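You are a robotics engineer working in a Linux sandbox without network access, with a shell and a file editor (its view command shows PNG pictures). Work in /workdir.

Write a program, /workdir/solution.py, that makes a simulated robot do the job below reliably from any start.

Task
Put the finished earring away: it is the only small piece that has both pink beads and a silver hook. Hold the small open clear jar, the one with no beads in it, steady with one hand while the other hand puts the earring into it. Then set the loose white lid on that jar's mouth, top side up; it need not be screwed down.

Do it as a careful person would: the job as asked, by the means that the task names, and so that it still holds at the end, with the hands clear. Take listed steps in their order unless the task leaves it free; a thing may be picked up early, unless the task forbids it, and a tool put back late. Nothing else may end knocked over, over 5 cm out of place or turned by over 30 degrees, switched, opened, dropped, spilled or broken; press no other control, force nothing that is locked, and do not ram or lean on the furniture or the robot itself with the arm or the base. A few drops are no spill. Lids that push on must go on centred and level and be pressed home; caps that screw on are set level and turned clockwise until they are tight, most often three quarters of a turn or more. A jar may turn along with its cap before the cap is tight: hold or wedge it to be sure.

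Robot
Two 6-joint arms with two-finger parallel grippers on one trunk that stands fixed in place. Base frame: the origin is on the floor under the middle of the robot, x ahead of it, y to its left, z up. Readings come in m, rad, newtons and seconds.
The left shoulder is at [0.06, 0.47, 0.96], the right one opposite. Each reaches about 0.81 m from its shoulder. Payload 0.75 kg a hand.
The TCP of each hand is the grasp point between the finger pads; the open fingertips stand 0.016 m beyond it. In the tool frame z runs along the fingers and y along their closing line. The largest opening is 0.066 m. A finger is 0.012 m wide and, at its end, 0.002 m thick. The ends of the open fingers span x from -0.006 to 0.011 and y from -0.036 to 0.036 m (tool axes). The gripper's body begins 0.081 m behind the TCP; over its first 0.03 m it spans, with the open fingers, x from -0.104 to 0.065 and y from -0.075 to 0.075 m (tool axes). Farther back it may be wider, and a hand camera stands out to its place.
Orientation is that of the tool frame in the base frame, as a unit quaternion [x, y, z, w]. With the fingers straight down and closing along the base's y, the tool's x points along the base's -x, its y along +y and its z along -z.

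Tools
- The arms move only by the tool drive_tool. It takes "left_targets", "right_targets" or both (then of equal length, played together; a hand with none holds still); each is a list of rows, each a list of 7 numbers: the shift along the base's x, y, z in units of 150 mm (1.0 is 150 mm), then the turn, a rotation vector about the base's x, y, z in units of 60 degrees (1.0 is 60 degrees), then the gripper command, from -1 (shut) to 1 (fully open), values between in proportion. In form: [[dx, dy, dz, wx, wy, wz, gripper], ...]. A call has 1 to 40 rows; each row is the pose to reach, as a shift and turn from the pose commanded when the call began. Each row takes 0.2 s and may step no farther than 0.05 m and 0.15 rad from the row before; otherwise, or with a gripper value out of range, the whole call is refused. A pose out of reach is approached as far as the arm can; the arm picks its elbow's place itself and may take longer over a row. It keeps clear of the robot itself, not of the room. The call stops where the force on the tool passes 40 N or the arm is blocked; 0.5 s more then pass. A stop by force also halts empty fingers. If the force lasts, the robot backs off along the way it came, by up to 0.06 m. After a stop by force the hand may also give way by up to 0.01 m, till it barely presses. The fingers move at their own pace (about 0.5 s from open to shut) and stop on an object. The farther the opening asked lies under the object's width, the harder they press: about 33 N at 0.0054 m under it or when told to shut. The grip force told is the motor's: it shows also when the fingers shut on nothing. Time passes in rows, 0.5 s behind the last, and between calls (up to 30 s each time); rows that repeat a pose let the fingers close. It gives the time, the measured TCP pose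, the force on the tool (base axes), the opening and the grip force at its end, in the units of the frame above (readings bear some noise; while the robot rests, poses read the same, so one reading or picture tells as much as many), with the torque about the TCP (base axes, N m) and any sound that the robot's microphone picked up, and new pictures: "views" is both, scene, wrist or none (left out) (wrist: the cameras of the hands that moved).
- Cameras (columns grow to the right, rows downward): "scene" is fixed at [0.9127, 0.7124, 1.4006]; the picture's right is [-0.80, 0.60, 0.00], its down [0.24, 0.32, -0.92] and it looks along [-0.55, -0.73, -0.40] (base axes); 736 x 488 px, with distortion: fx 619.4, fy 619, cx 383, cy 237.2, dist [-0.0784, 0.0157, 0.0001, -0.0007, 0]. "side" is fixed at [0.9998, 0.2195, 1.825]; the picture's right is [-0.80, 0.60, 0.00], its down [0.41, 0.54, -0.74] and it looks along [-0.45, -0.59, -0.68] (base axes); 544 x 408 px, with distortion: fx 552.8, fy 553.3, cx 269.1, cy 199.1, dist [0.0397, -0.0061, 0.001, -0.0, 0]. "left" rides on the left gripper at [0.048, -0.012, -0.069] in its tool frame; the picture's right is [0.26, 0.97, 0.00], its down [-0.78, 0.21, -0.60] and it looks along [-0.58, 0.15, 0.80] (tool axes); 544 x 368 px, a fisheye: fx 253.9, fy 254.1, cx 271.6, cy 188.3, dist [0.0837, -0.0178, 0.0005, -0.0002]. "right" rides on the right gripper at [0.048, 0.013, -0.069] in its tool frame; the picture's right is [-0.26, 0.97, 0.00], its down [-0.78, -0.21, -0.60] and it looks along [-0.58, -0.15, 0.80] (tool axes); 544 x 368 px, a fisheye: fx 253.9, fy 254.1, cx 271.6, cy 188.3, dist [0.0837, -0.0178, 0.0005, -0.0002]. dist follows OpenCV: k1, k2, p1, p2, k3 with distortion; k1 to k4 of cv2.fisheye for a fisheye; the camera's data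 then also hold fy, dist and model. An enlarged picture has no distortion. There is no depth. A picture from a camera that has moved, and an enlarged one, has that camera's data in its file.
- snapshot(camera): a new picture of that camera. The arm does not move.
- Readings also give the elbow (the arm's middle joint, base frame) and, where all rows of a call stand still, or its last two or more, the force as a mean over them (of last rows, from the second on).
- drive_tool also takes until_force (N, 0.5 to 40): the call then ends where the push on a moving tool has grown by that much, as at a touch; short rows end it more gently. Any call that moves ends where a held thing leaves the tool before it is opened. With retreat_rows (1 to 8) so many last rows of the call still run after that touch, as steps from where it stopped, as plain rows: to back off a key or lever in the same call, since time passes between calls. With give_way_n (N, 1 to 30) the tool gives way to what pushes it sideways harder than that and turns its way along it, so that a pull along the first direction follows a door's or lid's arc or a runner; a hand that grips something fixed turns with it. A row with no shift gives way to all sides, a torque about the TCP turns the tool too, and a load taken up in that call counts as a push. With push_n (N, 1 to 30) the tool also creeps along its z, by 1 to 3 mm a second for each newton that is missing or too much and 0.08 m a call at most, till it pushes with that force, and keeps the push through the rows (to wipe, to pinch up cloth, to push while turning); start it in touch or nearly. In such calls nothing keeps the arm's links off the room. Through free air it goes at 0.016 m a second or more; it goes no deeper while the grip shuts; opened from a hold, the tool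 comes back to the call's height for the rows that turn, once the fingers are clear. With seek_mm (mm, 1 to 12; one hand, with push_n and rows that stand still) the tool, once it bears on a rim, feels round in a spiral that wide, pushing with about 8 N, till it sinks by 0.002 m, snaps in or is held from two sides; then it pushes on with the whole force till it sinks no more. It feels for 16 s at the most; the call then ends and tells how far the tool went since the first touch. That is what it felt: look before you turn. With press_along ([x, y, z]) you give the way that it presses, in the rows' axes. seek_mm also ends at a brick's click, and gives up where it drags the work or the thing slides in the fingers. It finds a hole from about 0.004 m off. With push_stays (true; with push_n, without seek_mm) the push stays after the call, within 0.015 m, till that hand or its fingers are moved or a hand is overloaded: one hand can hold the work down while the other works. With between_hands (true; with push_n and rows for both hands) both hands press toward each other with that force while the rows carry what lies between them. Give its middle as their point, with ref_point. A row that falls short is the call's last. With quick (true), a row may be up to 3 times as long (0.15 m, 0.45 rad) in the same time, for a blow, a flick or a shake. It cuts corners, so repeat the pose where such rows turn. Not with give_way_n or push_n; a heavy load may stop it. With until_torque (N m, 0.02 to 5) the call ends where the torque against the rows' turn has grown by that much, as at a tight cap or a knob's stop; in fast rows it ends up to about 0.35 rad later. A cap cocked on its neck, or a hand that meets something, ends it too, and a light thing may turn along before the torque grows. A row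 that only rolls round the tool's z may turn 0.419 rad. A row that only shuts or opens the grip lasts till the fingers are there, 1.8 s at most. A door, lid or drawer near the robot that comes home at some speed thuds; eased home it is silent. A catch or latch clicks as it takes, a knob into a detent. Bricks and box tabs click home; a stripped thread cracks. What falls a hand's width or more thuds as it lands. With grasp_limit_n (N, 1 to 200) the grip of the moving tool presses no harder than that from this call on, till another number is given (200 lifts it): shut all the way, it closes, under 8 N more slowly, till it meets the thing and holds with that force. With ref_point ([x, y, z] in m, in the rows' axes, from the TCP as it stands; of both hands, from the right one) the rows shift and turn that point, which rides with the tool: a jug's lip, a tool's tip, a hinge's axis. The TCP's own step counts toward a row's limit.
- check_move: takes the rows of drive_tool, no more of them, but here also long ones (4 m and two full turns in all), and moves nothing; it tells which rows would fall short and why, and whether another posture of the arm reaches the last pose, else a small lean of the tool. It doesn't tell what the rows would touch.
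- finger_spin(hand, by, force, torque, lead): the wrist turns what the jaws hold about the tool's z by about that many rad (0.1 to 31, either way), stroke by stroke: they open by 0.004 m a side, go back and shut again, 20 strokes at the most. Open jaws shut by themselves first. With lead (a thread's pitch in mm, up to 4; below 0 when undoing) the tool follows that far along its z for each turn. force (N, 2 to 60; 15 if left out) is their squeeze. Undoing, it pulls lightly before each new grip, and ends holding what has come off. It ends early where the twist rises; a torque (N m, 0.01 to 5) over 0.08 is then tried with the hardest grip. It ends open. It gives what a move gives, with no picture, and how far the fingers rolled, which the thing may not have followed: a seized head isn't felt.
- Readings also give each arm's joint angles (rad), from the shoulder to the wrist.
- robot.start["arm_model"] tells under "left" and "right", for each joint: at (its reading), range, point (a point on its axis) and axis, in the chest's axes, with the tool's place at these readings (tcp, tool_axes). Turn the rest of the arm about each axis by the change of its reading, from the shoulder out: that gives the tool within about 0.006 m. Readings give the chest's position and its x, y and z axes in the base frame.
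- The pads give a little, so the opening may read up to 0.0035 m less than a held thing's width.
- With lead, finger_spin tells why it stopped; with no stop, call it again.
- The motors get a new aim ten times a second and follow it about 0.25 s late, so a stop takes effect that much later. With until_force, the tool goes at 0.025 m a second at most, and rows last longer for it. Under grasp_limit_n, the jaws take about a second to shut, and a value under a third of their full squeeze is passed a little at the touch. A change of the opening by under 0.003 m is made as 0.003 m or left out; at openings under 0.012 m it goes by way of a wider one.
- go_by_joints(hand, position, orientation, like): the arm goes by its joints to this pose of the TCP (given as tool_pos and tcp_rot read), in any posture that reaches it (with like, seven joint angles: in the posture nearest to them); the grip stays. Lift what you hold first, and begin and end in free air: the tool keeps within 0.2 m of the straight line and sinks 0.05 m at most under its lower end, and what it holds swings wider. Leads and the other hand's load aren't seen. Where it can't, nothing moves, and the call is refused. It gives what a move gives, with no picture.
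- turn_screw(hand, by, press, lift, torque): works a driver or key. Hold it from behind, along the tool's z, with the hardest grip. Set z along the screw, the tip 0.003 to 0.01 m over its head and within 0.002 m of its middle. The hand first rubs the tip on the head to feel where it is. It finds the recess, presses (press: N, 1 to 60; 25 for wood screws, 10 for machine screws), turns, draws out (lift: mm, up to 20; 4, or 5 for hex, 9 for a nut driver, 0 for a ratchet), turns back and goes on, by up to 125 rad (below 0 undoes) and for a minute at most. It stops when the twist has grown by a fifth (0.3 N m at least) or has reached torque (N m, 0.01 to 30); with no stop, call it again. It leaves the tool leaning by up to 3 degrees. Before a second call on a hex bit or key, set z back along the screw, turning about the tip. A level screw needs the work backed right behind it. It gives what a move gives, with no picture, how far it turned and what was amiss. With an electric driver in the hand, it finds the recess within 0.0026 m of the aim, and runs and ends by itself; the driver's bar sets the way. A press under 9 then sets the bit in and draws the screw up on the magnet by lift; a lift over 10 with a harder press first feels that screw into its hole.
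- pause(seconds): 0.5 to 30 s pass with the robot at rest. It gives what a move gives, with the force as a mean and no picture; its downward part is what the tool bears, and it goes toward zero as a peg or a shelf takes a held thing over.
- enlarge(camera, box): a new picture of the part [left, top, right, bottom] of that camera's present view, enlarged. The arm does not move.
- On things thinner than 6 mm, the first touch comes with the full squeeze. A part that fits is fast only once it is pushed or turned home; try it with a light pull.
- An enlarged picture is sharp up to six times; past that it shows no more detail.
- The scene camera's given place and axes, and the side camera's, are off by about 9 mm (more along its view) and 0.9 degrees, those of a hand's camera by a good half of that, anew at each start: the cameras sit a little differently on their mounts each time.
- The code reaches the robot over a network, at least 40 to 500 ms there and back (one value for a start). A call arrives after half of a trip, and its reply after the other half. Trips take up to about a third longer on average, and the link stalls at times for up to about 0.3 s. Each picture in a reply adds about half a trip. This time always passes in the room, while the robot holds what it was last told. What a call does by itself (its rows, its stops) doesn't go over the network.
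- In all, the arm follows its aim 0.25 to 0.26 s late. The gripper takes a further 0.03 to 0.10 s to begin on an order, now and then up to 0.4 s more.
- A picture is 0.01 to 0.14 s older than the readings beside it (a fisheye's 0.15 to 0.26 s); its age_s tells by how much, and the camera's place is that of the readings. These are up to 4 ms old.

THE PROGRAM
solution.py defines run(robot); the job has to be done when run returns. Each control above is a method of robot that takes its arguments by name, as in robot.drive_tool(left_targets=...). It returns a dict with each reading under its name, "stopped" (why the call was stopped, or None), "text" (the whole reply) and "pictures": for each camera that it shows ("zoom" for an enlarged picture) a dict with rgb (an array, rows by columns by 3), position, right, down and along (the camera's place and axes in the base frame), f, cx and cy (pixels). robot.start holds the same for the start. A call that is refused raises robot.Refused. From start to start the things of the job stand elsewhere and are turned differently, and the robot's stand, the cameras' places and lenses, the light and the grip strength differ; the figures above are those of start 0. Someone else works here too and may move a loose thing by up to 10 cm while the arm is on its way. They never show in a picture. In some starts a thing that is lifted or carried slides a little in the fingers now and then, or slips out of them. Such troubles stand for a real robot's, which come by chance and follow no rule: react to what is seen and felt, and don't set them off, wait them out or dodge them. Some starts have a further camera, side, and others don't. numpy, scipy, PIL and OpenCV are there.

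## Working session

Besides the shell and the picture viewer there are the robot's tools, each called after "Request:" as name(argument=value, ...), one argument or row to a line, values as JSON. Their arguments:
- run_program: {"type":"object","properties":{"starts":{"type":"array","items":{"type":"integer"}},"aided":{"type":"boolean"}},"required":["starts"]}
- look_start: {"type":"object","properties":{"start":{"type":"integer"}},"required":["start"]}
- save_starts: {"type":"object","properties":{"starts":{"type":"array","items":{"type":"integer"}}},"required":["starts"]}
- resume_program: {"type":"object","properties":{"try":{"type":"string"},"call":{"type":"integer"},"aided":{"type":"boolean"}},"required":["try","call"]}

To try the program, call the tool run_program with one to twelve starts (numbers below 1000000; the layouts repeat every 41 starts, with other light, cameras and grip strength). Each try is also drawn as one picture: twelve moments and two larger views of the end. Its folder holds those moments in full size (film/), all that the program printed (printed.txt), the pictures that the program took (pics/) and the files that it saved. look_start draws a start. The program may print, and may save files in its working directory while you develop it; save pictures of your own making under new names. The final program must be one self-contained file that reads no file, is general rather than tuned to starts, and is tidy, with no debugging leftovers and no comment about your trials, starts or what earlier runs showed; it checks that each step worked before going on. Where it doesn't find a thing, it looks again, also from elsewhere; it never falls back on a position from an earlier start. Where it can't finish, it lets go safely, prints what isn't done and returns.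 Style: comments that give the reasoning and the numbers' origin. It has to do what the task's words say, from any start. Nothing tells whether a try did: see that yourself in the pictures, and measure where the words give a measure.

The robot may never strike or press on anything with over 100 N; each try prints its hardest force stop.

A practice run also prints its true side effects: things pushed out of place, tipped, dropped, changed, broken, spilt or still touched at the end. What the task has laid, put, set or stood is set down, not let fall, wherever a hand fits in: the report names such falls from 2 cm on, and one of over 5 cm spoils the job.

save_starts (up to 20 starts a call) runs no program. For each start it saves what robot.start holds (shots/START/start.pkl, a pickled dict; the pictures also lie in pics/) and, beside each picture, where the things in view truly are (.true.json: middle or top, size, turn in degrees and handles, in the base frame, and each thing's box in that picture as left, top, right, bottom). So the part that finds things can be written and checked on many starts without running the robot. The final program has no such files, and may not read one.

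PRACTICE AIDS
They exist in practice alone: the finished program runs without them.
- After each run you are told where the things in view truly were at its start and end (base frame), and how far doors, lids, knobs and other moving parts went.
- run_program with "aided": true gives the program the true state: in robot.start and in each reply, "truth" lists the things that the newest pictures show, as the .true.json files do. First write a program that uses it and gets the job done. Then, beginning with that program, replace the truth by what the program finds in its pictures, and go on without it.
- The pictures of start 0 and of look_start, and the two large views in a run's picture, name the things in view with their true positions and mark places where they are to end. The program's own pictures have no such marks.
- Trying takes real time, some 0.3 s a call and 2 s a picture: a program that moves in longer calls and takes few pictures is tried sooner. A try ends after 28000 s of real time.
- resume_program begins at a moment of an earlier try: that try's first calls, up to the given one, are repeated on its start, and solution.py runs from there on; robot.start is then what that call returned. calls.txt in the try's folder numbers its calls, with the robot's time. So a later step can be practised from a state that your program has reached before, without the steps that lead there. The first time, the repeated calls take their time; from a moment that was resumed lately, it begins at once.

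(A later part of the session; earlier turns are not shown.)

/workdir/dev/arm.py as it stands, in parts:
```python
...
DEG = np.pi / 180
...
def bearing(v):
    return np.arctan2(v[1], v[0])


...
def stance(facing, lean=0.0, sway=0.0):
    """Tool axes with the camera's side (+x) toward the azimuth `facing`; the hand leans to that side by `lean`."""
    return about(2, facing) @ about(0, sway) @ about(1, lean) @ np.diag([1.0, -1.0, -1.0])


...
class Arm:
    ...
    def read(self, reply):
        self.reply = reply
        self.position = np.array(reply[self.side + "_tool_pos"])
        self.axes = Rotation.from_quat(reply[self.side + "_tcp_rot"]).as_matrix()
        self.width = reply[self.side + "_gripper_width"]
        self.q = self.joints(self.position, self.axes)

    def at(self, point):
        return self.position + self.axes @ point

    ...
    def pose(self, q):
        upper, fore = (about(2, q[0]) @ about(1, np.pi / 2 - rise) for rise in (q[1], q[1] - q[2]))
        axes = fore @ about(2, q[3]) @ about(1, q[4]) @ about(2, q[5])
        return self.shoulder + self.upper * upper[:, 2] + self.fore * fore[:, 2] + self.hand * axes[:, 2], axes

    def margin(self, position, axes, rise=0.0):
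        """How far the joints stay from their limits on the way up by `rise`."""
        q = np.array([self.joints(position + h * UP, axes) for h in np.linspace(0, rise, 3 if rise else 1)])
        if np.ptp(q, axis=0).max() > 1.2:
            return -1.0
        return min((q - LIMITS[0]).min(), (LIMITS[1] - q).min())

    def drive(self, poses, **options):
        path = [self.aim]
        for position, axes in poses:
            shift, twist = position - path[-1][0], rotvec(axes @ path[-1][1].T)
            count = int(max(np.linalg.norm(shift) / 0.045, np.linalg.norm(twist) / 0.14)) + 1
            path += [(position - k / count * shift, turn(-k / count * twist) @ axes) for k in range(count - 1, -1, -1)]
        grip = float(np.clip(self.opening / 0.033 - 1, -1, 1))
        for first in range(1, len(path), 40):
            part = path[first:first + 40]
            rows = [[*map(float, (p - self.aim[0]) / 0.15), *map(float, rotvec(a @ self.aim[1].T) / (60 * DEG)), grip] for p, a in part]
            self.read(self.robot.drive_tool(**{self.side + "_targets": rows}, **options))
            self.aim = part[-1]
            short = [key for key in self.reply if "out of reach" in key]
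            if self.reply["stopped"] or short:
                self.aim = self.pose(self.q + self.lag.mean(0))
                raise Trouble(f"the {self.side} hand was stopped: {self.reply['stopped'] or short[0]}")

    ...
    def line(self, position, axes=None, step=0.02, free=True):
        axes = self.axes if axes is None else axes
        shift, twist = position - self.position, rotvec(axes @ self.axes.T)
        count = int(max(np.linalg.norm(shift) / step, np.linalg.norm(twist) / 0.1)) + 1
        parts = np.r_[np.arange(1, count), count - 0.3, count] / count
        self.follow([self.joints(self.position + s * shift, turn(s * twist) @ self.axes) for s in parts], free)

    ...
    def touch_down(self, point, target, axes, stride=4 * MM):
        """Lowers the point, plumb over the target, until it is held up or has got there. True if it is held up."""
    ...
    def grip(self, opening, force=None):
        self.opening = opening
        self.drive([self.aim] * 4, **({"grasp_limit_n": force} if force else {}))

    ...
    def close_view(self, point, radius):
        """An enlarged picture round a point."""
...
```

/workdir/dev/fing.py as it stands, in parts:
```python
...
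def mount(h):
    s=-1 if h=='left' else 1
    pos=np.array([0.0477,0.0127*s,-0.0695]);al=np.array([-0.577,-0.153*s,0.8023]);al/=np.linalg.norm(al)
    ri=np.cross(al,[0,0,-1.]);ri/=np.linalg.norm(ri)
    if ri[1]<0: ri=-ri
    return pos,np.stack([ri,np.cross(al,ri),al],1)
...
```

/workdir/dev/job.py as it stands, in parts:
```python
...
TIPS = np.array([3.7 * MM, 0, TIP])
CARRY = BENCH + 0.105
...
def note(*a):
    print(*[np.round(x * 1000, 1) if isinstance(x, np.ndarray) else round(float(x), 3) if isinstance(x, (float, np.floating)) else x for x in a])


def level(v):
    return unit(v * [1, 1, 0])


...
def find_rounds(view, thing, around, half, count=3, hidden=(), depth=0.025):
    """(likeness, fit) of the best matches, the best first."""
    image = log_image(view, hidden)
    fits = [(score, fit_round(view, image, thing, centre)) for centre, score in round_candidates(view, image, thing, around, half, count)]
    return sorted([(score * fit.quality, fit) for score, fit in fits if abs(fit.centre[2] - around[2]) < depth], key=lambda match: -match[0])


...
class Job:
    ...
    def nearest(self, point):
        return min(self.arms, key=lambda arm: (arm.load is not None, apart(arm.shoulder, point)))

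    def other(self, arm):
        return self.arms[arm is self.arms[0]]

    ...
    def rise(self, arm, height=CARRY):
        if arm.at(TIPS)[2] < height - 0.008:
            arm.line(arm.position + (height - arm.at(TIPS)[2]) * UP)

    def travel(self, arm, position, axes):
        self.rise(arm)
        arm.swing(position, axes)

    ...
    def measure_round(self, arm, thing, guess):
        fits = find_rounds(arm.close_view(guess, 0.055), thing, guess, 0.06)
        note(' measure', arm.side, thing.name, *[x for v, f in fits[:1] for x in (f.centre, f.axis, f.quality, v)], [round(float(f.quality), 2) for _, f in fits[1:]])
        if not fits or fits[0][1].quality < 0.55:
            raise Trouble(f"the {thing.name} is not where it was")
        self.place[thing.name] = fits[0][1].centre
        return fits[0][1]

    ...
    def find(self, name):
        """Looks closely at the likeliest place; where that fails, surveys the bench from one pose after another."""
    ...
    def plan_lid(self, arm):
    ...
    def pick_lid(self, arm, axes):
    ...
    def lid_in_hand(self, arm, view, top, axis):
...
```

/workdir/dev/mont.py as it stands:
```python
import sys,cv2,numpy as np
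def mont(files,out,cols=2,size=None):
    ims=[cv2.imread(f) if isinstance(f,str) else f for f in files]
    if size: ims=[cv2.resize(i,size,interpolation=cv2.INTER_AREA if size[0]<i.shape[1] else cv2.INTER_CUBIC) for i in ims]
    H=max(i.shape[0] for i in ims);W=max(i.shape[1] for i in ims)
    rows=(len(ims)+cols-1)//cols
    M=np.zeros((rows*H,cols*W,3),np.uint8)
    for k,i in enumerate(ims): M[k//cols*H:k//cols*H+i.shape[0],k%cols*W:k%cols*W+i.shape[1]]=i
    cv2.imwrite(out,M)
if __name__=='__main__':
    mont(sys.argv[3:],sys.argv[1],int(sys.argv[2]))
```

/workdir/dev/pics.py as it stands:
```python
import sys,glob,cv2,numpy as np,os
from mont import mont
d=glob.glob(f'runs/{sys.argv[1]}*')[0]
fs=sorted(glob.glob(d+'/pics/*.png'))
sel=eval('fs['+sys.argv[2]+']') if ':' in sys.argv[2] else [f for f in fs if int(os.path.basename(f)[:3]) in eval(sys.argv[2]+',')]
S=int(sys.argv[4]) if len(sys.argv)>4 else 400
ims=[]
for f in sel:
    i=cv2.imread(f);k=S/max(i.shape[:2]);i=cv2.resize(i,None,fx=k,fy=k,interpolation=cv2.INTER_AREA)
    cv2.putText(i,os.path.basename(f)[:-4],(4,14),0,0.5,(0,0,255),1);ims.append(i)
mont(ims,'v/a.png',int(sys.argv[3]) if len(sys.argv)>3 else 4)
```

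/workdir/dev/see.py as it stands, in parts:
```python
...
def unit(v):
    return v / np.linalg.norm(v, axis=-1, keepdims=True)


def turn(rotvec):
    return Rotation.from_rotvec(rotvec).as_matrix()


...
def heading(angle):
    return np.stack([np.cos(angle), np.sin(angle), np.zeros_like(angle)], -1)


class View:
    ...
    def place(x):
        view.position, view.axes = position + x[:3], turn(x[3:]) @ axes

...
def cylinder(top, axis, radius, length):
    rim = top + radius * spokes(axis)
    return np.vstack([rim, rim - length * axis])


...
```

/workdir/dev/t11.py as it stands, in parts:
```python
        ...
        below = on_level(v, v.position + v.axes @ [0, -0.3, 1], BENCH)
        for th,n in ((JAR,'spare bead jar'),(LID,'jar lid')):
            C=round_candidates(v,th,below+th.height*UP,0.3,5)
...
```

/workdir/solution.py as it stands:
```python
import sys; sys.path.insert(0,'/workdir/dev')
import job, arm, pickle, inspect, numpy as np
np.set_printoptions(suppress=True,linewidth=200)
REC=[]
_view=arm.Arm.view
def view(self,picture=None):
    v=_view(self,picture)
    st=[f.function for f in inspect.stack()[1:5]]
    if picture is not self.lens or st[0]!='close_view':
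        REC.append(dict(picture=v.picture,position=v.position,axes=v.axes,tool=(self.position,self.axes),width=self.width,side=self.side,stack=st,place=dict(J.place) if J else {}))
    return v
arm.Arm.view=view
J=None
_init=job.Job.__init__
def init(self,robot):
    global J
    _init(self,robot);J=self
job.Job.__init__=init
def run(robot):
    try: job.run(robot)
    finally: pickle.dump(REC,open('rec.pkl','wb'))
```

View /workdir/v/a.png

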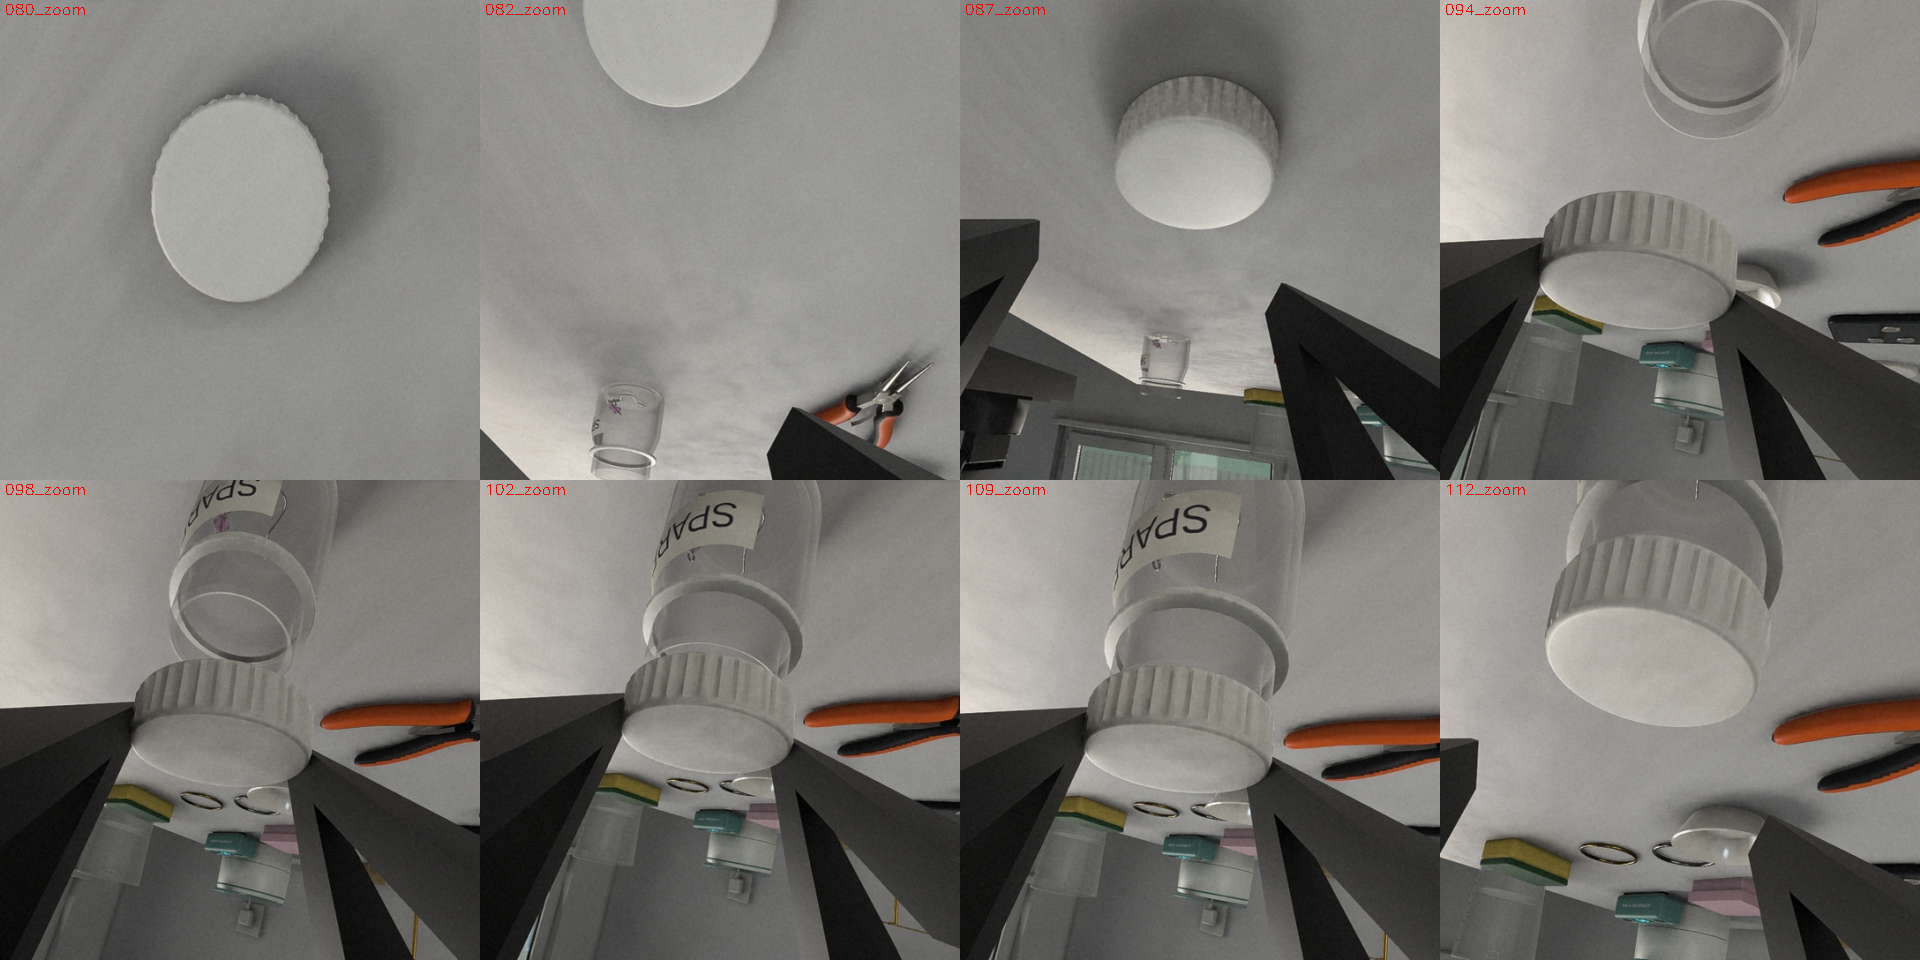

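```bash
cd /workdir && cp solution.py dev/wrapper.py && cat > dev/exp1.py <<'E'
from job import *
def truth(arm):
    T={t['name']:np.array(t['centre']) for t in arm.last_truth}
    return T.get('jar lid',np.zeros(3))-T.get('spare bead jar',np.zeros(3))
def run(robot):
    job=Job(robot)
    job.find('jar');job.find('lid')
    arm=job.nearest(job.place['lid']);obs=job.other(arm)
    pick,axes=job.plan_lid(arm)
    top,axis=job.pick_lid(arm,pick)
    ring=job.place['jar'];upright=UP
    job.travel(arm,ring+0.065*UP-axes@top,axes)
    f=level(axes[:,0]);l=np.cross(UP,f)
    # observer
    az=bearing(f)+np.pi/2
    oa=stance(az,25*DEG)
    opos=ring+0.13*heading(az)+0.06*UP-oa@obs.mount[0]
    note('obs',opos,obs.margin(opos,oa))
    obs.opening=0.066
    job.travel(obs,opos+0.05*UP+0.03*heading(az),oa);obs.line(opos,oa)
    def look(tag):
        r=robot.enlarge(camera='scene',box=[0,0,700,480]) if 0 else None
        v=arm.close_view((ring+arm.at(top))/2,0.052)
        obs.close_view(ring+0.01*UP,0.05)
        return v
    for h in (0.045,0.04):
        arm.place(top,ring+h*upright,axes)
        view=arm.close_view((ring+arm.at(top))/2,0.06)
        hidden=[cylinder(arm.at(top+MM*axis),arm.axes@axis,23.5*MM,14*MM)]
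        fits=find_rounds(view,JAR,ring,0.05,hidden=hidden)
        ring,upright=fits[0][1][:2];note('ring',ring,upright,fits[0][1].quality)
        with suppress(Trouble): job.lid_in_hand(arm,view,top,axis)
        axes=turn(np.cross(axes@axis,upright))@axes
    for off in [(0,0),(1,0),(2,0),(-1,0),(-2,0),(3,0),(-3,0)]:
        o=(off[0]*f+off[1]*l)*MM
        arm.place(top,ring+0.029*upright+o,axes,0.5*MM,5)
        look('above')
        held=arm.touch_down(top,ring+0.015*upright+o-0.012*UP,axes,3*MM)
        d=arm.at(top)-ring-0.015*upright*[1,1,0]
        note('OFF',off,held,np.array([d@f,d@l,d[2]]),arm.reply['left_force'],[(t['name'],t['centre']) for t in arm.reply.get('truth',[]) if t['name'] in('jar lid','spare bead jar')])
        look('down')
        arm.line(arm.position+(0.03-d[2])*UP,step=0.005)
E
sed 's/try: job.run(robot)/import exp1\n    try: exp1.run(robot)/' dev/wrapper.py > solution.py; tail -5 solution.py
```

```text
job.Job.__init__=init
def run(robot):
    import exp1
    try: exp1.run(robot)
    finally: pickle.dump(REC,open('rec.pkl','wb'))
```

Request:
run_program(
  starts=[3],
  aided=true,
)

```text
start 3: the program ran to its end; ended at 227 s after 124 calls; force stops 0; side effects: jar spare/cap is still touched; picture: runs/016_start3/film.png
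truly, at the start (base frame, m): spare bead jar middle [0.442, -0.079, 0.789], turned 125.0 degrees; bead earring middle [0.407, -0.15, 0.761], turned 1.0 degrees; jar lid middle [0.38, 0.12, 0.766], turned -90.0 degrees; bead drop middle [0.41, -0.166, 0.763], turned to -60.6 degrees (shut -125.0, open 125.0); ear hook middle [0.542, 0.155, 0.761], turned -35.0 degrees; ear hook middle [0.555, 0.076, 0.761], turned -29.0 degrees; sorting dish middle [0.55, -0.25, 0.772], turned -90.0 degrees; bead link middle [0.572, 0.063, 0.763], turned 66.0 degrees; ear hook middle [0.57, 0.045, 0.761], turned -92.0 degrees; round-nose pliers handle middle [0.482, -0.105, 0.766], turned to -0.0 degrees (shut 0.0, open 15.0); ear hook middle [0.571, 0.02, 0.761], turned 9.0 degrees; ear hook middle [0.57, 0.019, 0.761], turned -166.0 degrees; round-nose pliers middle [0.507, -0.101, 0.766], turned -90.0 degrees; ear hook middle [0.587, 0.141, 0.761], turned -1.0 degrees; steel bangle middle [0.6, -0.335, 0.762], turned -90.0 degrees; bead link middle [0.631, 0.096, 0.763], turned 101.0 degrees
truly, at the end (base frame, m): spare bead jar middle [0.442, -0.08, 0.789], turned 125.0 degrees; bead earring middle [0.407, -0.15, 0.761], turned 1.0 degrees; jar lid middle [0.448, -0.087, 0.832], turned -136.0 degrees; bead drop middle [0.41, -0.166, 0.763], turned to -60.6 degrees (shut -125.0, open 125.0); round-nose pliers handle middle [0.482, -0.105, 0.766], turned to -0.0 degrees (shut 0.0, open 15.0); round-nose pliers middle [0.507, -0.101, 0.766], turned -90.0 degrees; ear hook middle [0.571, 0.02, 0.761], turned 9.0 degrees; ear hook middle [0.57, 0.019, 0.761], turned -166.0 degrees; sorting dish middle [0.55, -0.25, 0.772], turned -90.0 degrees; ear hook middle [0.57, 0.045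, 0.761], turned -92.0 degrees; spacer bead middle [0.505, 0.082, 0.762], turned -20.0 degrees; spacer bead middle [0.518, 0.082, 0.762], turned 55.0 degrees; spacer bead middle [0.513, 0.089, 0.762], turned -146.0 degrees; spacer bead middle [0.504, 0.094, 0.762], turned -131.0 degrees; ear hook middle [0.555, 0.076, 0.761], turned -29.0 degrees; bead link middle [0.572, 0.063, 0.763], turned 66.0 degrees
truly, parts that move: bead drop turns from -125 (shut) to 125 (open) degrees: -60.6 at the start, -60.6 to -60.6 on the way, -60.6 at the end; round-nose pliers handle turns from 0 (shut) to 15 (open) degrees: -0 at the start, -0 to -0 on the way, -0 at the end; kitchen scale tare button slides from 0 (shut) to 2 (open) mm: -0 at the start, -0 to -0 on the way, -0 at the end; flat-nose pliers handle turns from 0 (shut) to 24 (open) degrees: -0 at the start, -0 to -0 on the way, -0 at the end; hook eye turns from 0 (shut) to 70 (open) degrees: -0 at the start, -0 to -0 on the way, -0 at the end
 observe jar
 observe lid 0.863 [356.6 122.4 772. ]
 observe earring 0.705 [ 409.4 -165.1  763. ] 0.042 [ 619.8 -160.1  763. ] 0.109 [ 562.9 -100.2  763. ] 0.445 [538.5  79.3 763. ]
 observe jar 0.215 [468.5 -94.2 805.6]
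 observe lid
 observe earring 0.855 [ 427.4 -176.1  763. ]
 observe jar 0.443 [447.2 -72.9 805.6]
 observe lid 0.625 [411.7 130.1 772. ] 0.46 [ 567.2 -338.1  772. ] 0.412 [ 529.9 -251.7  772. ]
 observe earring 0.376 [595.3  50.9 763. ] 0.369 [657.4  90.8 763. ] 0.08 [689.2 193.3 763. ] 0.106 [670.3 194.3 763. ]
 measure right jar [446.5 -73.  805.4] [   0.3   -4.5 1000. ] 0.95 0.542 [0.35]
 observe jar 0.29 [456.9 -72.5 805.6] 0.101 [463.5 302.3 805.6] 0.094 [ 536.5 -171.3  805.6]
 observe lid 0.832 [369.2 123.7 772. ]
 observe earring 0.411 [ 255.4 -187.   763. ] 0.379 [ 431.  -173.2  763. ] 0.522 [ 532.2 -136.3  763. ] 0.178 [550.8  89.3 763. ]
 measure left lid [367.1 124.8 776.9] [-24.1  68.8 997.3] 0.844 0.633 [0.28]
lid plan (30, 180, 130)
 measure left lid [373.6 134.4 770.3] [ 26.7  19.  999.5] 1.0 0.403 [0.43, 0.29]
 measure left lid [382.4 139.  770.7] [ 55.6  39.5 997.7] 0.856 0.503 [0.26, 0.2]
 lid width 0.044 [ 4.2 -0.   6.9] [-498.6   -0.  -866.8]
obs [ 408.7 -124.6  828.9] 0.222
ring [443.1 -69.1 809. ] [109.5  47.7 992.8] 0.779
 in hand [ 0.1 -0.   6.9] [-550.4    0.3 -834.9] [0.43, 0.49, 0.63, 0.42, 0.41]
ring [442.  -69.  809.9] [123.8  40.8 991.5] 0.583
 in hand [-0.2  0.   8. ] [-534.2    0.9 -845.3] [0.48, 0.37, 0.69, 0.59, 0.57]
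OFF (0, 0) True [-3.1 -0.9 25.1] [15.5, -21.8, 5.1] [('spare bead jar', [0.442, -0.079, 0.789]), ('jar lid', [0.444, -0.085, 0.827])]
OFF (1, 0) True [-1.  -2.9 26.1] [-13.9, 21.2, -1.0] [('spare bead jar', [0.442, -0.079, 0.789]), ('jar lid', [0.444, -0.082, 0.827])]
OFF (2, 0) True [ 1.7 -1.5 25.8] [4.4, 1.1, 2.0] [('spare bead jar', [0.442, -0.079, 0.789]), ('jar lid', [0.442, -0.081, 0.827])]
OFF (-1, 0) True [-1.  -3.2 26.4] [-8.0, 21.1, -0.6] [('spare bead jar', [0.442, -0.079, 0.789]), ('jar lid', [0.445, -0.082, 0.827])]
OFF (-2, 0) True [-2.8  1.1 29.7] [6.6, -7.3, 0.3] [('spare bead jar', [0.442, -0.079, 0.789]), ('jar lid', [0.443, -0.086, 0.831])]
OFF (3, 0) True [ 1.6 -0.9 29.3] [-10.4, 15.4, -2.3] [('spare bead jar', [0.442, -0.079, 0.789]), ('jar lid', [0.441, -0.081, 0.83])]
OFF (-3, 0) True [-6.3 -1.7 23.4] [-9.7, 10.3, 1.7] [('spare bead jar', [0.442, -0.079, 0.789]), ('jar lid', [0.447, -0.087, 0.825])]
```

```bash
cd /workdir && ls runs/016_start3/pics/*.png | xargs -n1 basename | tr '\n' ' '; python dev/pics.py 016 12:28 4 480
```

```text
000_left.png 000_right.png 000_scene.png 000_side.png 004_right.png 005_zoom.png 010_left.png 011_zoom.png 014_zoom.png 020_zoom.png 037_zoom.png 042_zoom.png 050_zoom.png 051_zoom.png 058_zoom.png 059_zoom.png 068_zoom.png 069_zoom.png 074_zoom.png 075_zoom.png 084_zoom.png 085_zoom.png 089_zoom.png 091_zoom.png 099_zoom.png 100_zoom.png 105_zoom.png 106_zoom.png 114_zoom.png 115_zoom.png 119_zoom.png 120_zoom.png 128_zoom.png 129_zoom.png 134_zoom.png 135_zoom.png 143_zoom.png 144_zoom.png 152_zoom.png 153_zoom.png 
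```

View /workdir/v/a.png

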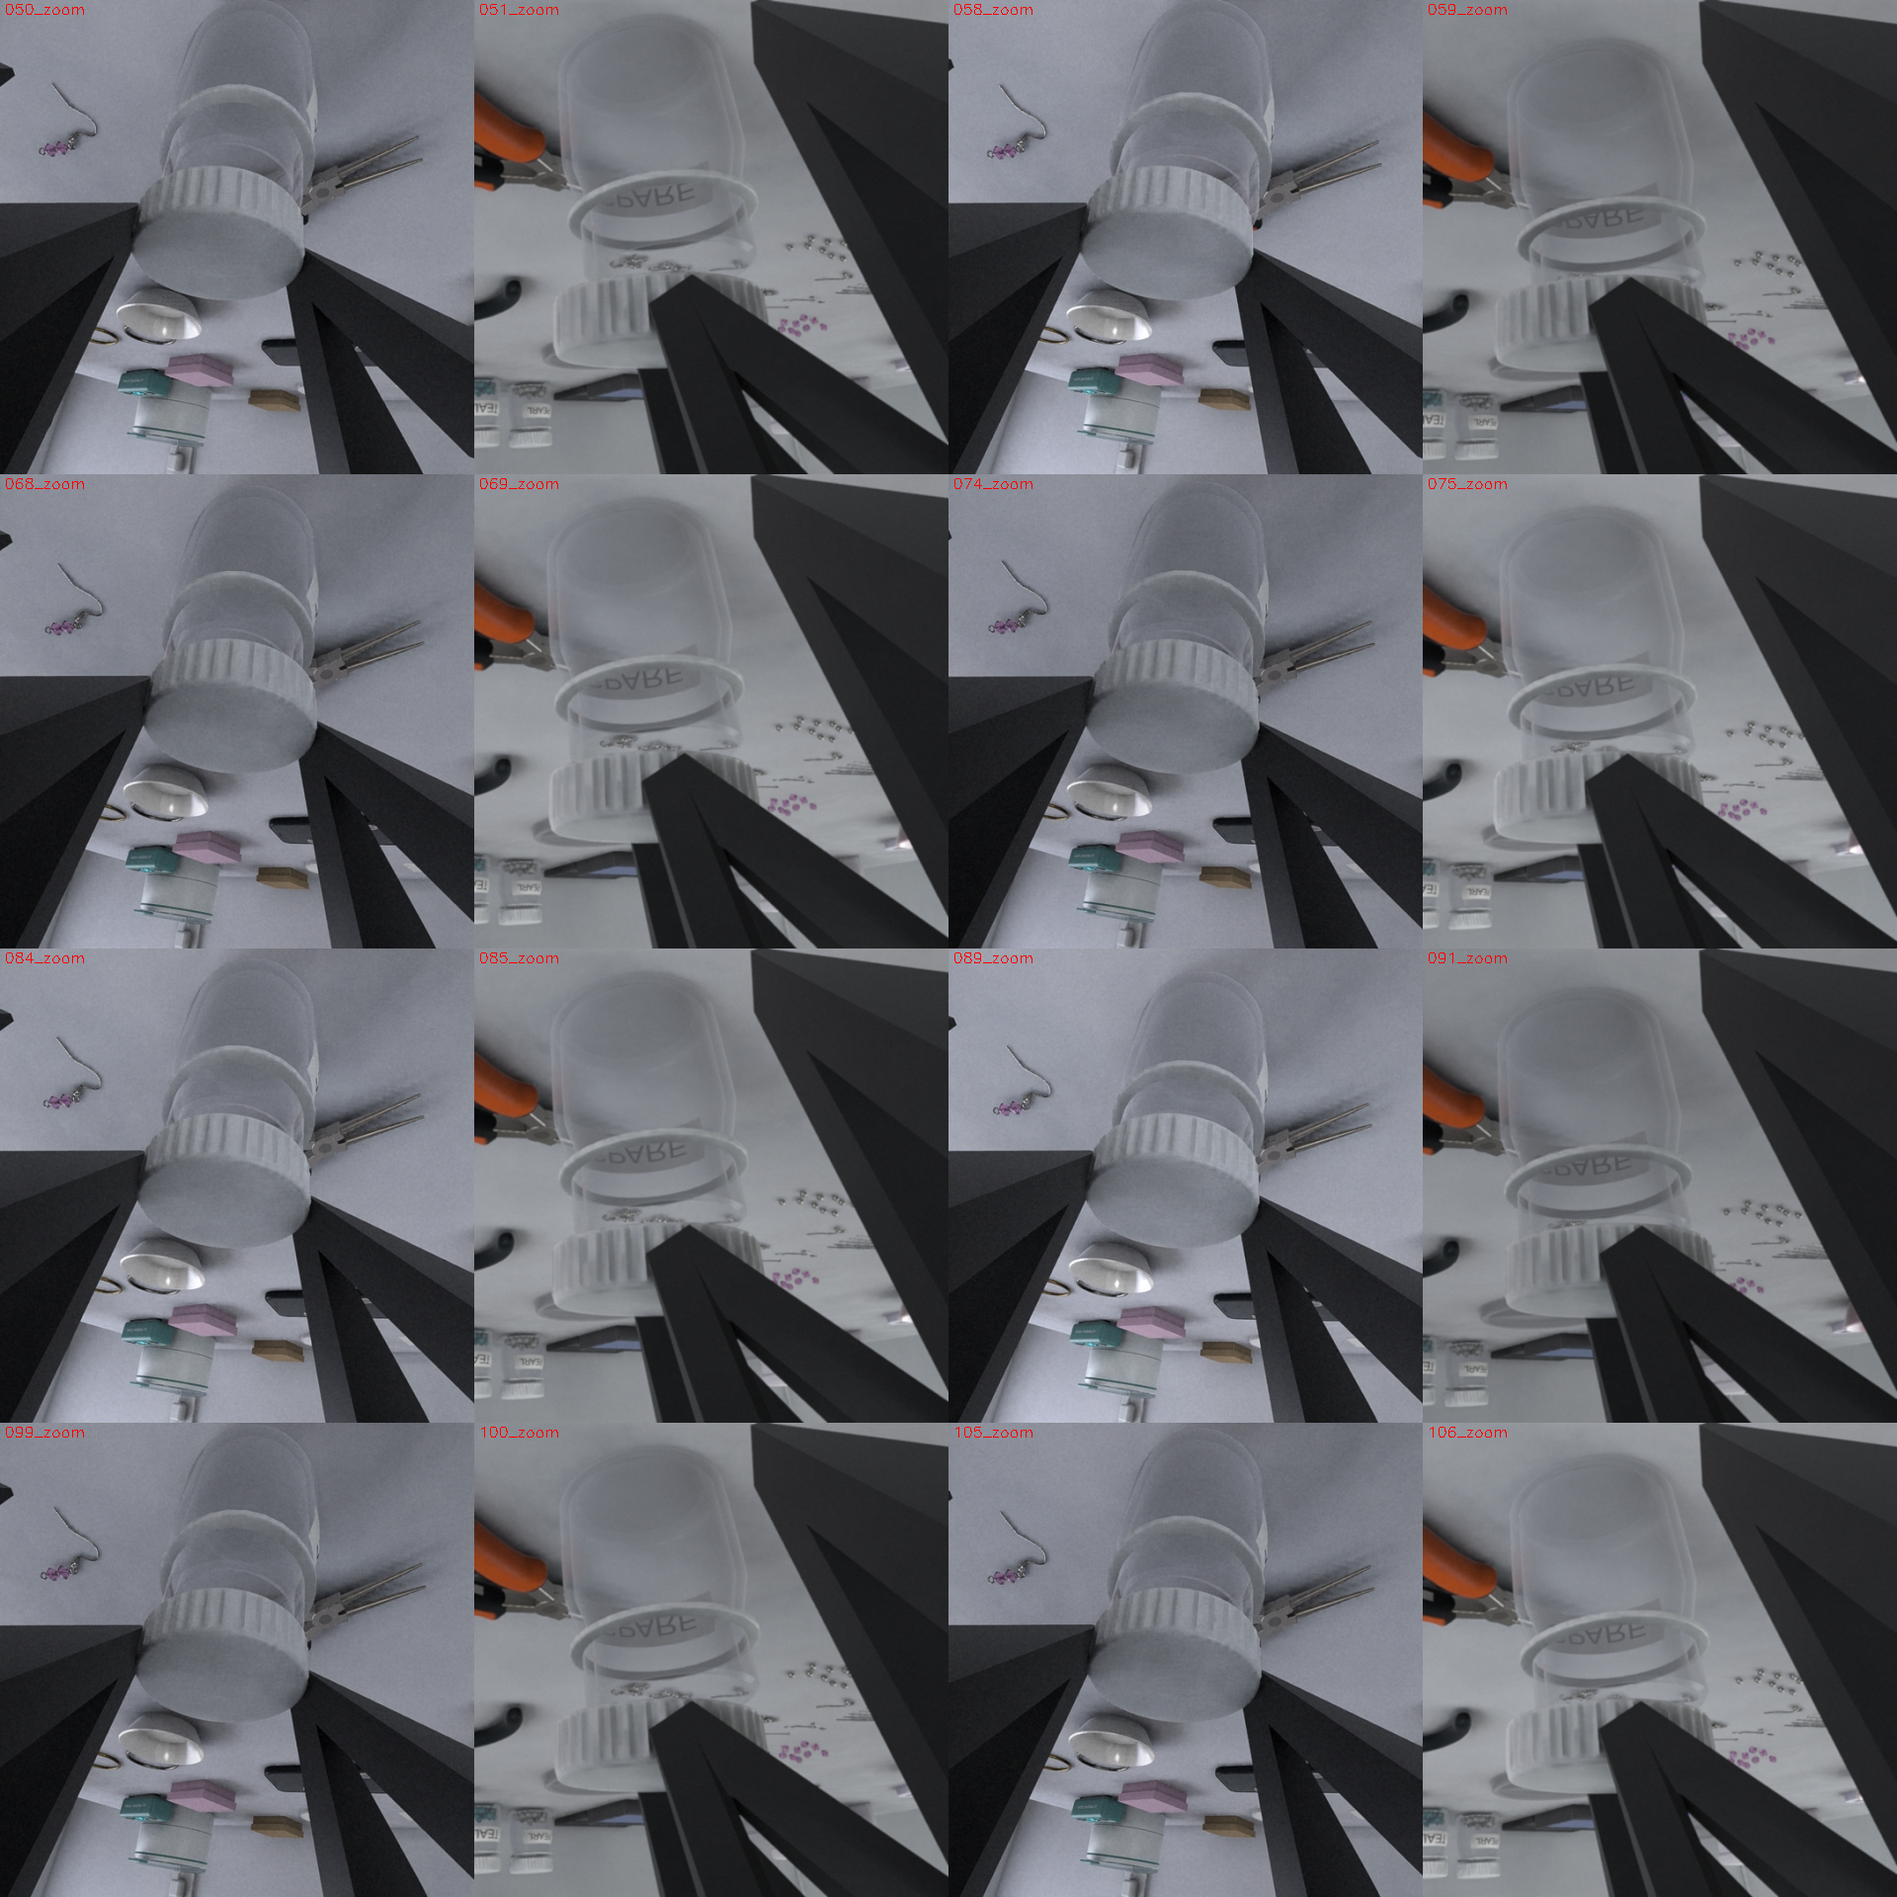

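```bash
cd /workdir && cat > dev/exp1.py <<'E'
from job import *
def plumb(fit,point):
    h=(point-fit.centre)@fit.axis
    return fit.centre+h*(fit.axis-UP)
def run(robot):
    job=Job(robot)
    job.find('jar');job.find('lid')
    arm=job.nearest(job.place['lid']);obs=job.other(arm)
    pick,axes=job.plan_lid(arm)
    point = TIPS + [4.8 * MM, 0, 0]
    lid = job.place["lid"]
    arm.opening = 0.062
    job.travel(arm, np.r_[lid[:2], max(CARRY, lid[2] + 0.06)] - pick @ point, pick)
    for height in (0.02, -0.009):
        fit = job.measure_round(arm, LID, lid)
        lid=plumb(fit,arm.at(point))
        arm.place(point, lid + height * UP - 0.002 * level(pick[:, 0]), pick)
    fit = job.measure_round(arm, LID, lid)
    top, axis = arm.axes.T @ (fit.centre - arm.position) * [1, 0, 1], unit(arm.axes.T@fit.axis * [1, 0, 1])
    arm.grip(0, 30)
    note(' lid width', arm.width, top, axis)
    arm.close_view(arm.at(top),0.04)
    job.rise(arm)
    ring=job.place['jar'];upright=UP
    job.travel(arm,ring+0.065*UP-axes@top,axes)
    f=level(axes[:,0]);l=np.cross(UP,f)
    az=bearing(f)+np.pi/2
    oa=stance(az,25*DEG)
    opos=ring+0.13*heading(az)+0.06*UP-oa@obs.mount[0]
    obs.opening=0.066
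    job.travel(obs,opos+0.05*UP+0.03*heading(az),oa);obs.line(opos,oa)
    def T(): return [(t['name'],t['centre']) for t in arm.reply.get('truth',[]) if t['name'] in('jar lid','spare bead jar')]
    def look(tag):
        v=arm.close_view((ring+arm.at(top))/2,0.052)
        obs.close_view(ring+0.01*UP,0.05)
        return v
    for h in (0.045,0.04):
        arm.place(top,ring+h*UP,axes)
        view=arm.close_view((ring+arm.at(top))/2,0.06)
        hidden=[cylinder(arm.at(top+MM*axis),arm.axes@axis,23.5*MM,14*MM)]
        fit=find_rounds(view,JAR,ring,0.05,hidden=hidden)[0][1]
        ring=plumb(fit,arm.at(top));note('ring',ring,fit.axis,fit.quality)
        with suppress(Trouble): job.lid_in_hand(arm,view,top,axis)
        axes=turn(np.cross(axes@axis,fit.axis))@axes
    for off in [(0,0),(3,0),(-3,0),(0,3)]:
        o=(off[0]*f+off[1]*l)*MM
        arm.place(top,ring+0.029*UP+o,axes,1*MM,3)
        d=arm.at(top)-ring
        note('ABOVE',off,np.array([d@f,d@l,d[2]]),T())
        arm.drive([arm.aim]*2,push_n=6,seek_mm=6,press_along=[0,0,-1]) if 0 else None
        r=robot.drive_tool(**{arm.side+'_targets':[[0,0,0,0,0,0,-1]]*2},push_n=6,seek_mm=6,press_along=[0,0,-1])
        arm.read(r);print(r['text'][:900])
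        arm.aim=arm.pose(arm.q+arm.lag.mean(0))
        d=arm.at(top)-ring
        note('OFF',off,np.array([d@f,d@l,d[2]]),T())
        look('down')
        arm.line(arm.position+(0.03-d[2])*UP,step=0.005)
E
```

```text
(no output)
```

Request:
run_program(
  starts=[3],
  aided=true,
)

```text
start 3: the program ran to its end; ended at 183 s after 58 calls; force stops 0; side effects: jar spare/cap is still touched; picture: runs/017_start3/film.png
truly, at the start (base frame, m): spare bead jar middle [0.442, -0.079, 0.789], turned 125.0 degrees; bead earring middle [0.407, -0.15, 0.761], turned 1.0 degrees; jar lid middle [0.38, 0.12, 0.766], turned -90.0 degrees; bead drop middle [0.41, -0.166, 0.763], turned to -60.6 degrees (shut -125.0, open 125.0); ear hook middle [0.542, 0.155, 0.761], turned -35.0 degrees; ear hook middle [0.555, 0.076, 0.761], turned -29.0 degrees; sorting dish middle [0.55, -0.25, 0.772], turned -90.0 degrees; bead link middle [0.572, 0.063, 0.763], turned 66.0 degrees; ear hook middle [0.57, 0.045, 0.761], turned -92.0 degrees; round-nose pliers handle middle [0.482, -0.105, 0.766], turned to -0.0 degrees (shut 0.0, open 15.0); ear hook middle [0.571, 0.02, 0.761], turned 9.0 degrees; ear hook middle [0.57, 0.019, 0.761], turned -166.0 degrees; round-nose pliers middle [0.507, -0.101, 0.766], turned -90.0 degrees; ear hook middle [0.587, 0.141, 0.761], turned -1.0 degrees; steel bangle middle [0.6, -0.335, 0.762], turned -90.0 degrees; bead link middle [0.631, 0.096, 0.763], turned 101.0 degrees
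truly, at the end (base frame, m): spare bead jar middle [0.442, -0.079, 0.789], turned 125.0 degrees; bead earring middle [0.407, -0.15, 0.761], turned 1.0 degrees; jar lid middle [0.427, -0.083, 0.833], turned -140.0 degrees; bead drop middle [0.41, -0.166, 0.763], turned to -60.6 degrees (shut -125.0, open 125.0); round-nose pliers handle middle [0.482, -0.105, 0.766], turned to -0.0 degrees (shut 0.0, open 15.0); round-nose pliers middle [0.507, -0.101, 0.766], turned -90.0 degrees; sorting dish middle [0.55, -0.25, 0.772], turned -90.0 degrees; ear hook middle [0.571, 0.02, 0.761], turned 9.0 degrees; ear hook middle [0.57, 0.019, 0.761], turned -166.0 degrees; spacer bead middle [0.505, 0.082, 0.762], turned -20.0 degrees; spacer bead middle [0.518, 0.082, 0.762], turned 55.0 degrees; ear hook middle [0.57, 0.045, 0.761], turned -92.0 degrees; spacer bead middle [0.513, 0.089, 0.762], turned -146.0 degrees; spacer bead middle [0.504, 0.094, 0.762], turned -131.0 degrees; ear hook middle [0.571, 0.05, 0.761], turned -5.0 degrees; spacer bead middle [0.501, 0.103, 0.762], turned -39.0 degrees
truly, parts that move: bead drop turns from -125 (shut) to 125 (open) degrees: -60.6 at the start, -60.6 to -60.6 on the way, -60.6 at the end; round-nose pliers handle turns from 0 (shut) to 15 (open) degrees: -0 at the start, -0 to -0 on the way, -0 at the end; kitchen scale tare button slides from 0 (shut) to 2 (open) mm: -0 at the start, -0 to -0 on the way, -0 at the end; flat-nose pliers handle turns from 0 (shut) to 24 (open) degrees: -0 at the start, -0 to -0 on the way, -0 at the end
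 of: [0.524, -2.967]
the left tool went since the first touch: [-0.0036, 0.0038, 0.0005]
chest position: [-0.0001, 0.0001, 0.9598]
chest axes:
OFF (3, 0) [ 7.5  7.7 38.7] [('spare bead jar', [0.442, -0.079, 0.789]), ('jar lid', [0.43, -0.079, 0.834])]
ABOVE (-3, 0) [-4.8  5.7 38. ] [('spare bead jar', [0.442, -0.079, 0.789]), ('jar lid', [0.438, -0.088, 0.833])]
t: 152.4
left_tool_pos: [0.4421, -0.0706, 0.8482]
left_tcp_rot: [0.372, 0.891, -0.107, 0.238]
left_force: [11.4, -20.1, 10.4]
left_mean force: [-0.5, -0.35, 10.98]
left_wrist_torque: [-0.15, 0.95, -0.21]
left_gripper_width: 0.0437
left_grasp_force: 20.6
left_joint angles: [0.981, 0.904, 0.0, 0.93, -0.115, 0.789, 0.25]
left_elbow: [0.2121, 0.2439, 1.099]
right_tool_pos: [0.4034, -0.1345, 0.8108]
right_tcp_rot: [-0.347, 0.918, 0.061, 0.184]
right_force: [3.3, -2.6, -11.9]
right_mean force: [3.97, -4.84, -12.37]
right_wrist_torque: [-0.3, -0.34, -0.02]
right_gripper_width: 0.0659
right_grasp_force: 0.1
right_joint angles: [0.791, 0.461, 0.0, 1.869, -0.098, 0.426, 0.15]
right_elbow: [0.191, -0.3371, 1.202]
left joints allow a turn about the tool's z of: [0.698, -2.793]
the left tool went since the first touch: [-0.0018, 0.0038, 0.0014]
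chest position: [-0.0001, 0.0001, 0.9598]
chest axes: [[
OFF (-3, 0) [-0.3  3.8 38.7] [('spare bead jar', [0.442, -0.079, 0.789]), ('jar lid', [0.437, -0.084, 0.834])]
ABOVE (0, 3) [-1.1  5.6 39.3] [('spare bead jar', [0.442, -0.079, 0.789]), ('jar lid', [0.436, -0.085, 0.834])]
t: 179.5
left_tool_pos: [0.4332, -0.0703, 0.8486]
left_tcp_rot: [0.437, 0.862, -0.12, 0.229]
left_force: [14.2, -22.0, 12.1]
left_mean force: [-0.64, 0.71, 10.82]
left_wrist_torque: [0.18, 1.12, 0.31]
left_gripper_width: 0.0437
left_grasp_force: 21.3
left_joint angles: [0.969, 0.878, 0.0, 0.979, -0.012, 0.763, 0.037]
left_elbow: [0.2121, 0.248, 1.1059]
right_tool_pos: [0.3987, -0.1297, 0.8112]
right_tcp_rot: [-0.348, 0.917, 0.064, 0.183]
right_force: [-0.9, 2.2, -12.7]
right_mean force: [1.45, -0.26, -12.11]
right_wrist_torque: [-0.77, -0.73, -0.29]
right_gripper_width: 0.0659
right_grasp_force: 0.0
right_joint angles: [0.805, 0.461, 0.0, 1.869, -0.096, 0.426, 0.157]
right_elbow: [0.19, -0.336, 1.202]
left joints allow a turn about the tool's z of: [0.524, -2.967]
the left tool went since the first touch: [-0.0087, 0.0022, -0.0009]
chest position: [-0.0001, 0.0001, 0.9598]
chest axes: [[
OFF (0, 3) [ 5.7 10.7 39.1] [('spare bead jar', [0.442, -0.079, 0.789]), ('jar lid', [0.428, -0.083, 0.834])]
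```

```bash
cd /workdir && grep -E "^( measure|lid| lid|ring| in hand|ABOVE|OFF|the left)" runs/017_start3/printed.txt; python dev/pics.py 017 8:20 4 480
```

```text
 measure right jar [446.4 -72.7 806.2] [  -1.2   -2.3 1000. ] 0.95 0.537 [0.35, 0.13]
 measure left lid [367.4 124.7 776.9] [-13.8  71.8 997.3] 0.811 0.613 [0.33]
lid plan (30, 180, 130)
 measure left lid [373.4 134.1 770.2] [ 29.9  21.2 999.3] 0.981 0.386 [0.4, 0.37]
 measure left lid [383.2 138.7 771.1] [ 57.   38.6 997.6] 0.878 0.523 [0.28]
 measure left lid [388.9 140.1 770.5] [ 15.3  66.2 997.7] 0.691 0.202 [0.68, 0.22]
 lid width 0.044 [1.9 0.  8.9] [-513.4    0.  -858.1]
ring [445.9 -70.7 801.4] [ 16.2 -18.9 999.7] 0.514
 in hand [ 3.3 -0.   5.4] [-551.4    0.8 -834.3] [0.66, 0.45, 0.62, 0.65, 0.64]
ring [446.6 -70.  800.9] [ 20.   -8.4 999.8] 0.483
 in hand [ 3.2 -0.   5.3] [-547.6    0.3 -836.7] [0.62, 0.41, 0.53, 0.62, 0.63]
ABOVE (0, 0) [-2.3  5.4 39.8] [('spare bead jar', [0.442, -0.079, 0.789]), ('jar lid', [0.437, -0.086, 0.835])]
the left tool went since the first touch: [-0.0033, -0.0052, 0.0]
OFF (0, 0) [-3.9 12.4 40.3] [('spare bead jar', [0.442, -0.079, 0.789]), ('jar lid', [0.434, -0.09, 0.834])]
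ABOVE (3, 0) [ 1.1  7.2 38.1] [('spare bead jar', [0.442, -0.079, 0.789]), ('jar lid', [0.433, -0.084, 0.833])]
the left tool went since the first touch: [-0.0036, 0.0038, 0.0005]
OFF (3, 0) [ 7.5  7.7 38.7] [('spare bead jar', [0.442, -0.079, 0.789]), ('jar lid', [0.43, -0.079, 0.834])]
ABOVE (-3, 0) [-4.8  5.7 38. ] [('spare bead jar', [0.442, -0.079, 0.789]), ('jar lid', [0.438, -0.088, 0.833])]
the left tool went since the first touch: [-0.0018, 0.0038, 0.0014]
OFF (-3, 0) [-0.3  3.8 38.7] [('spare bead jar', [0.442, -0.079, 0.789]), ('jar lid', [0.437, -0.084, 0.834])]
ABOVE (0, 3) [-1.1  5.6 39.3] [('spare bead jar', [0.442, -0.079, 0.789]), ('jar lid', [0.436, -0.085, 0.834])]
the left tool went since the first touch: [-0.0087, 0.0022, -0.0009]
OFF (0, 3) [ 5.7 10.7 39.1] [('spare bead jar', [0.442, -0.079, 0.789]), ('jar lid', [0.428, -0.083, 0.834])]
```

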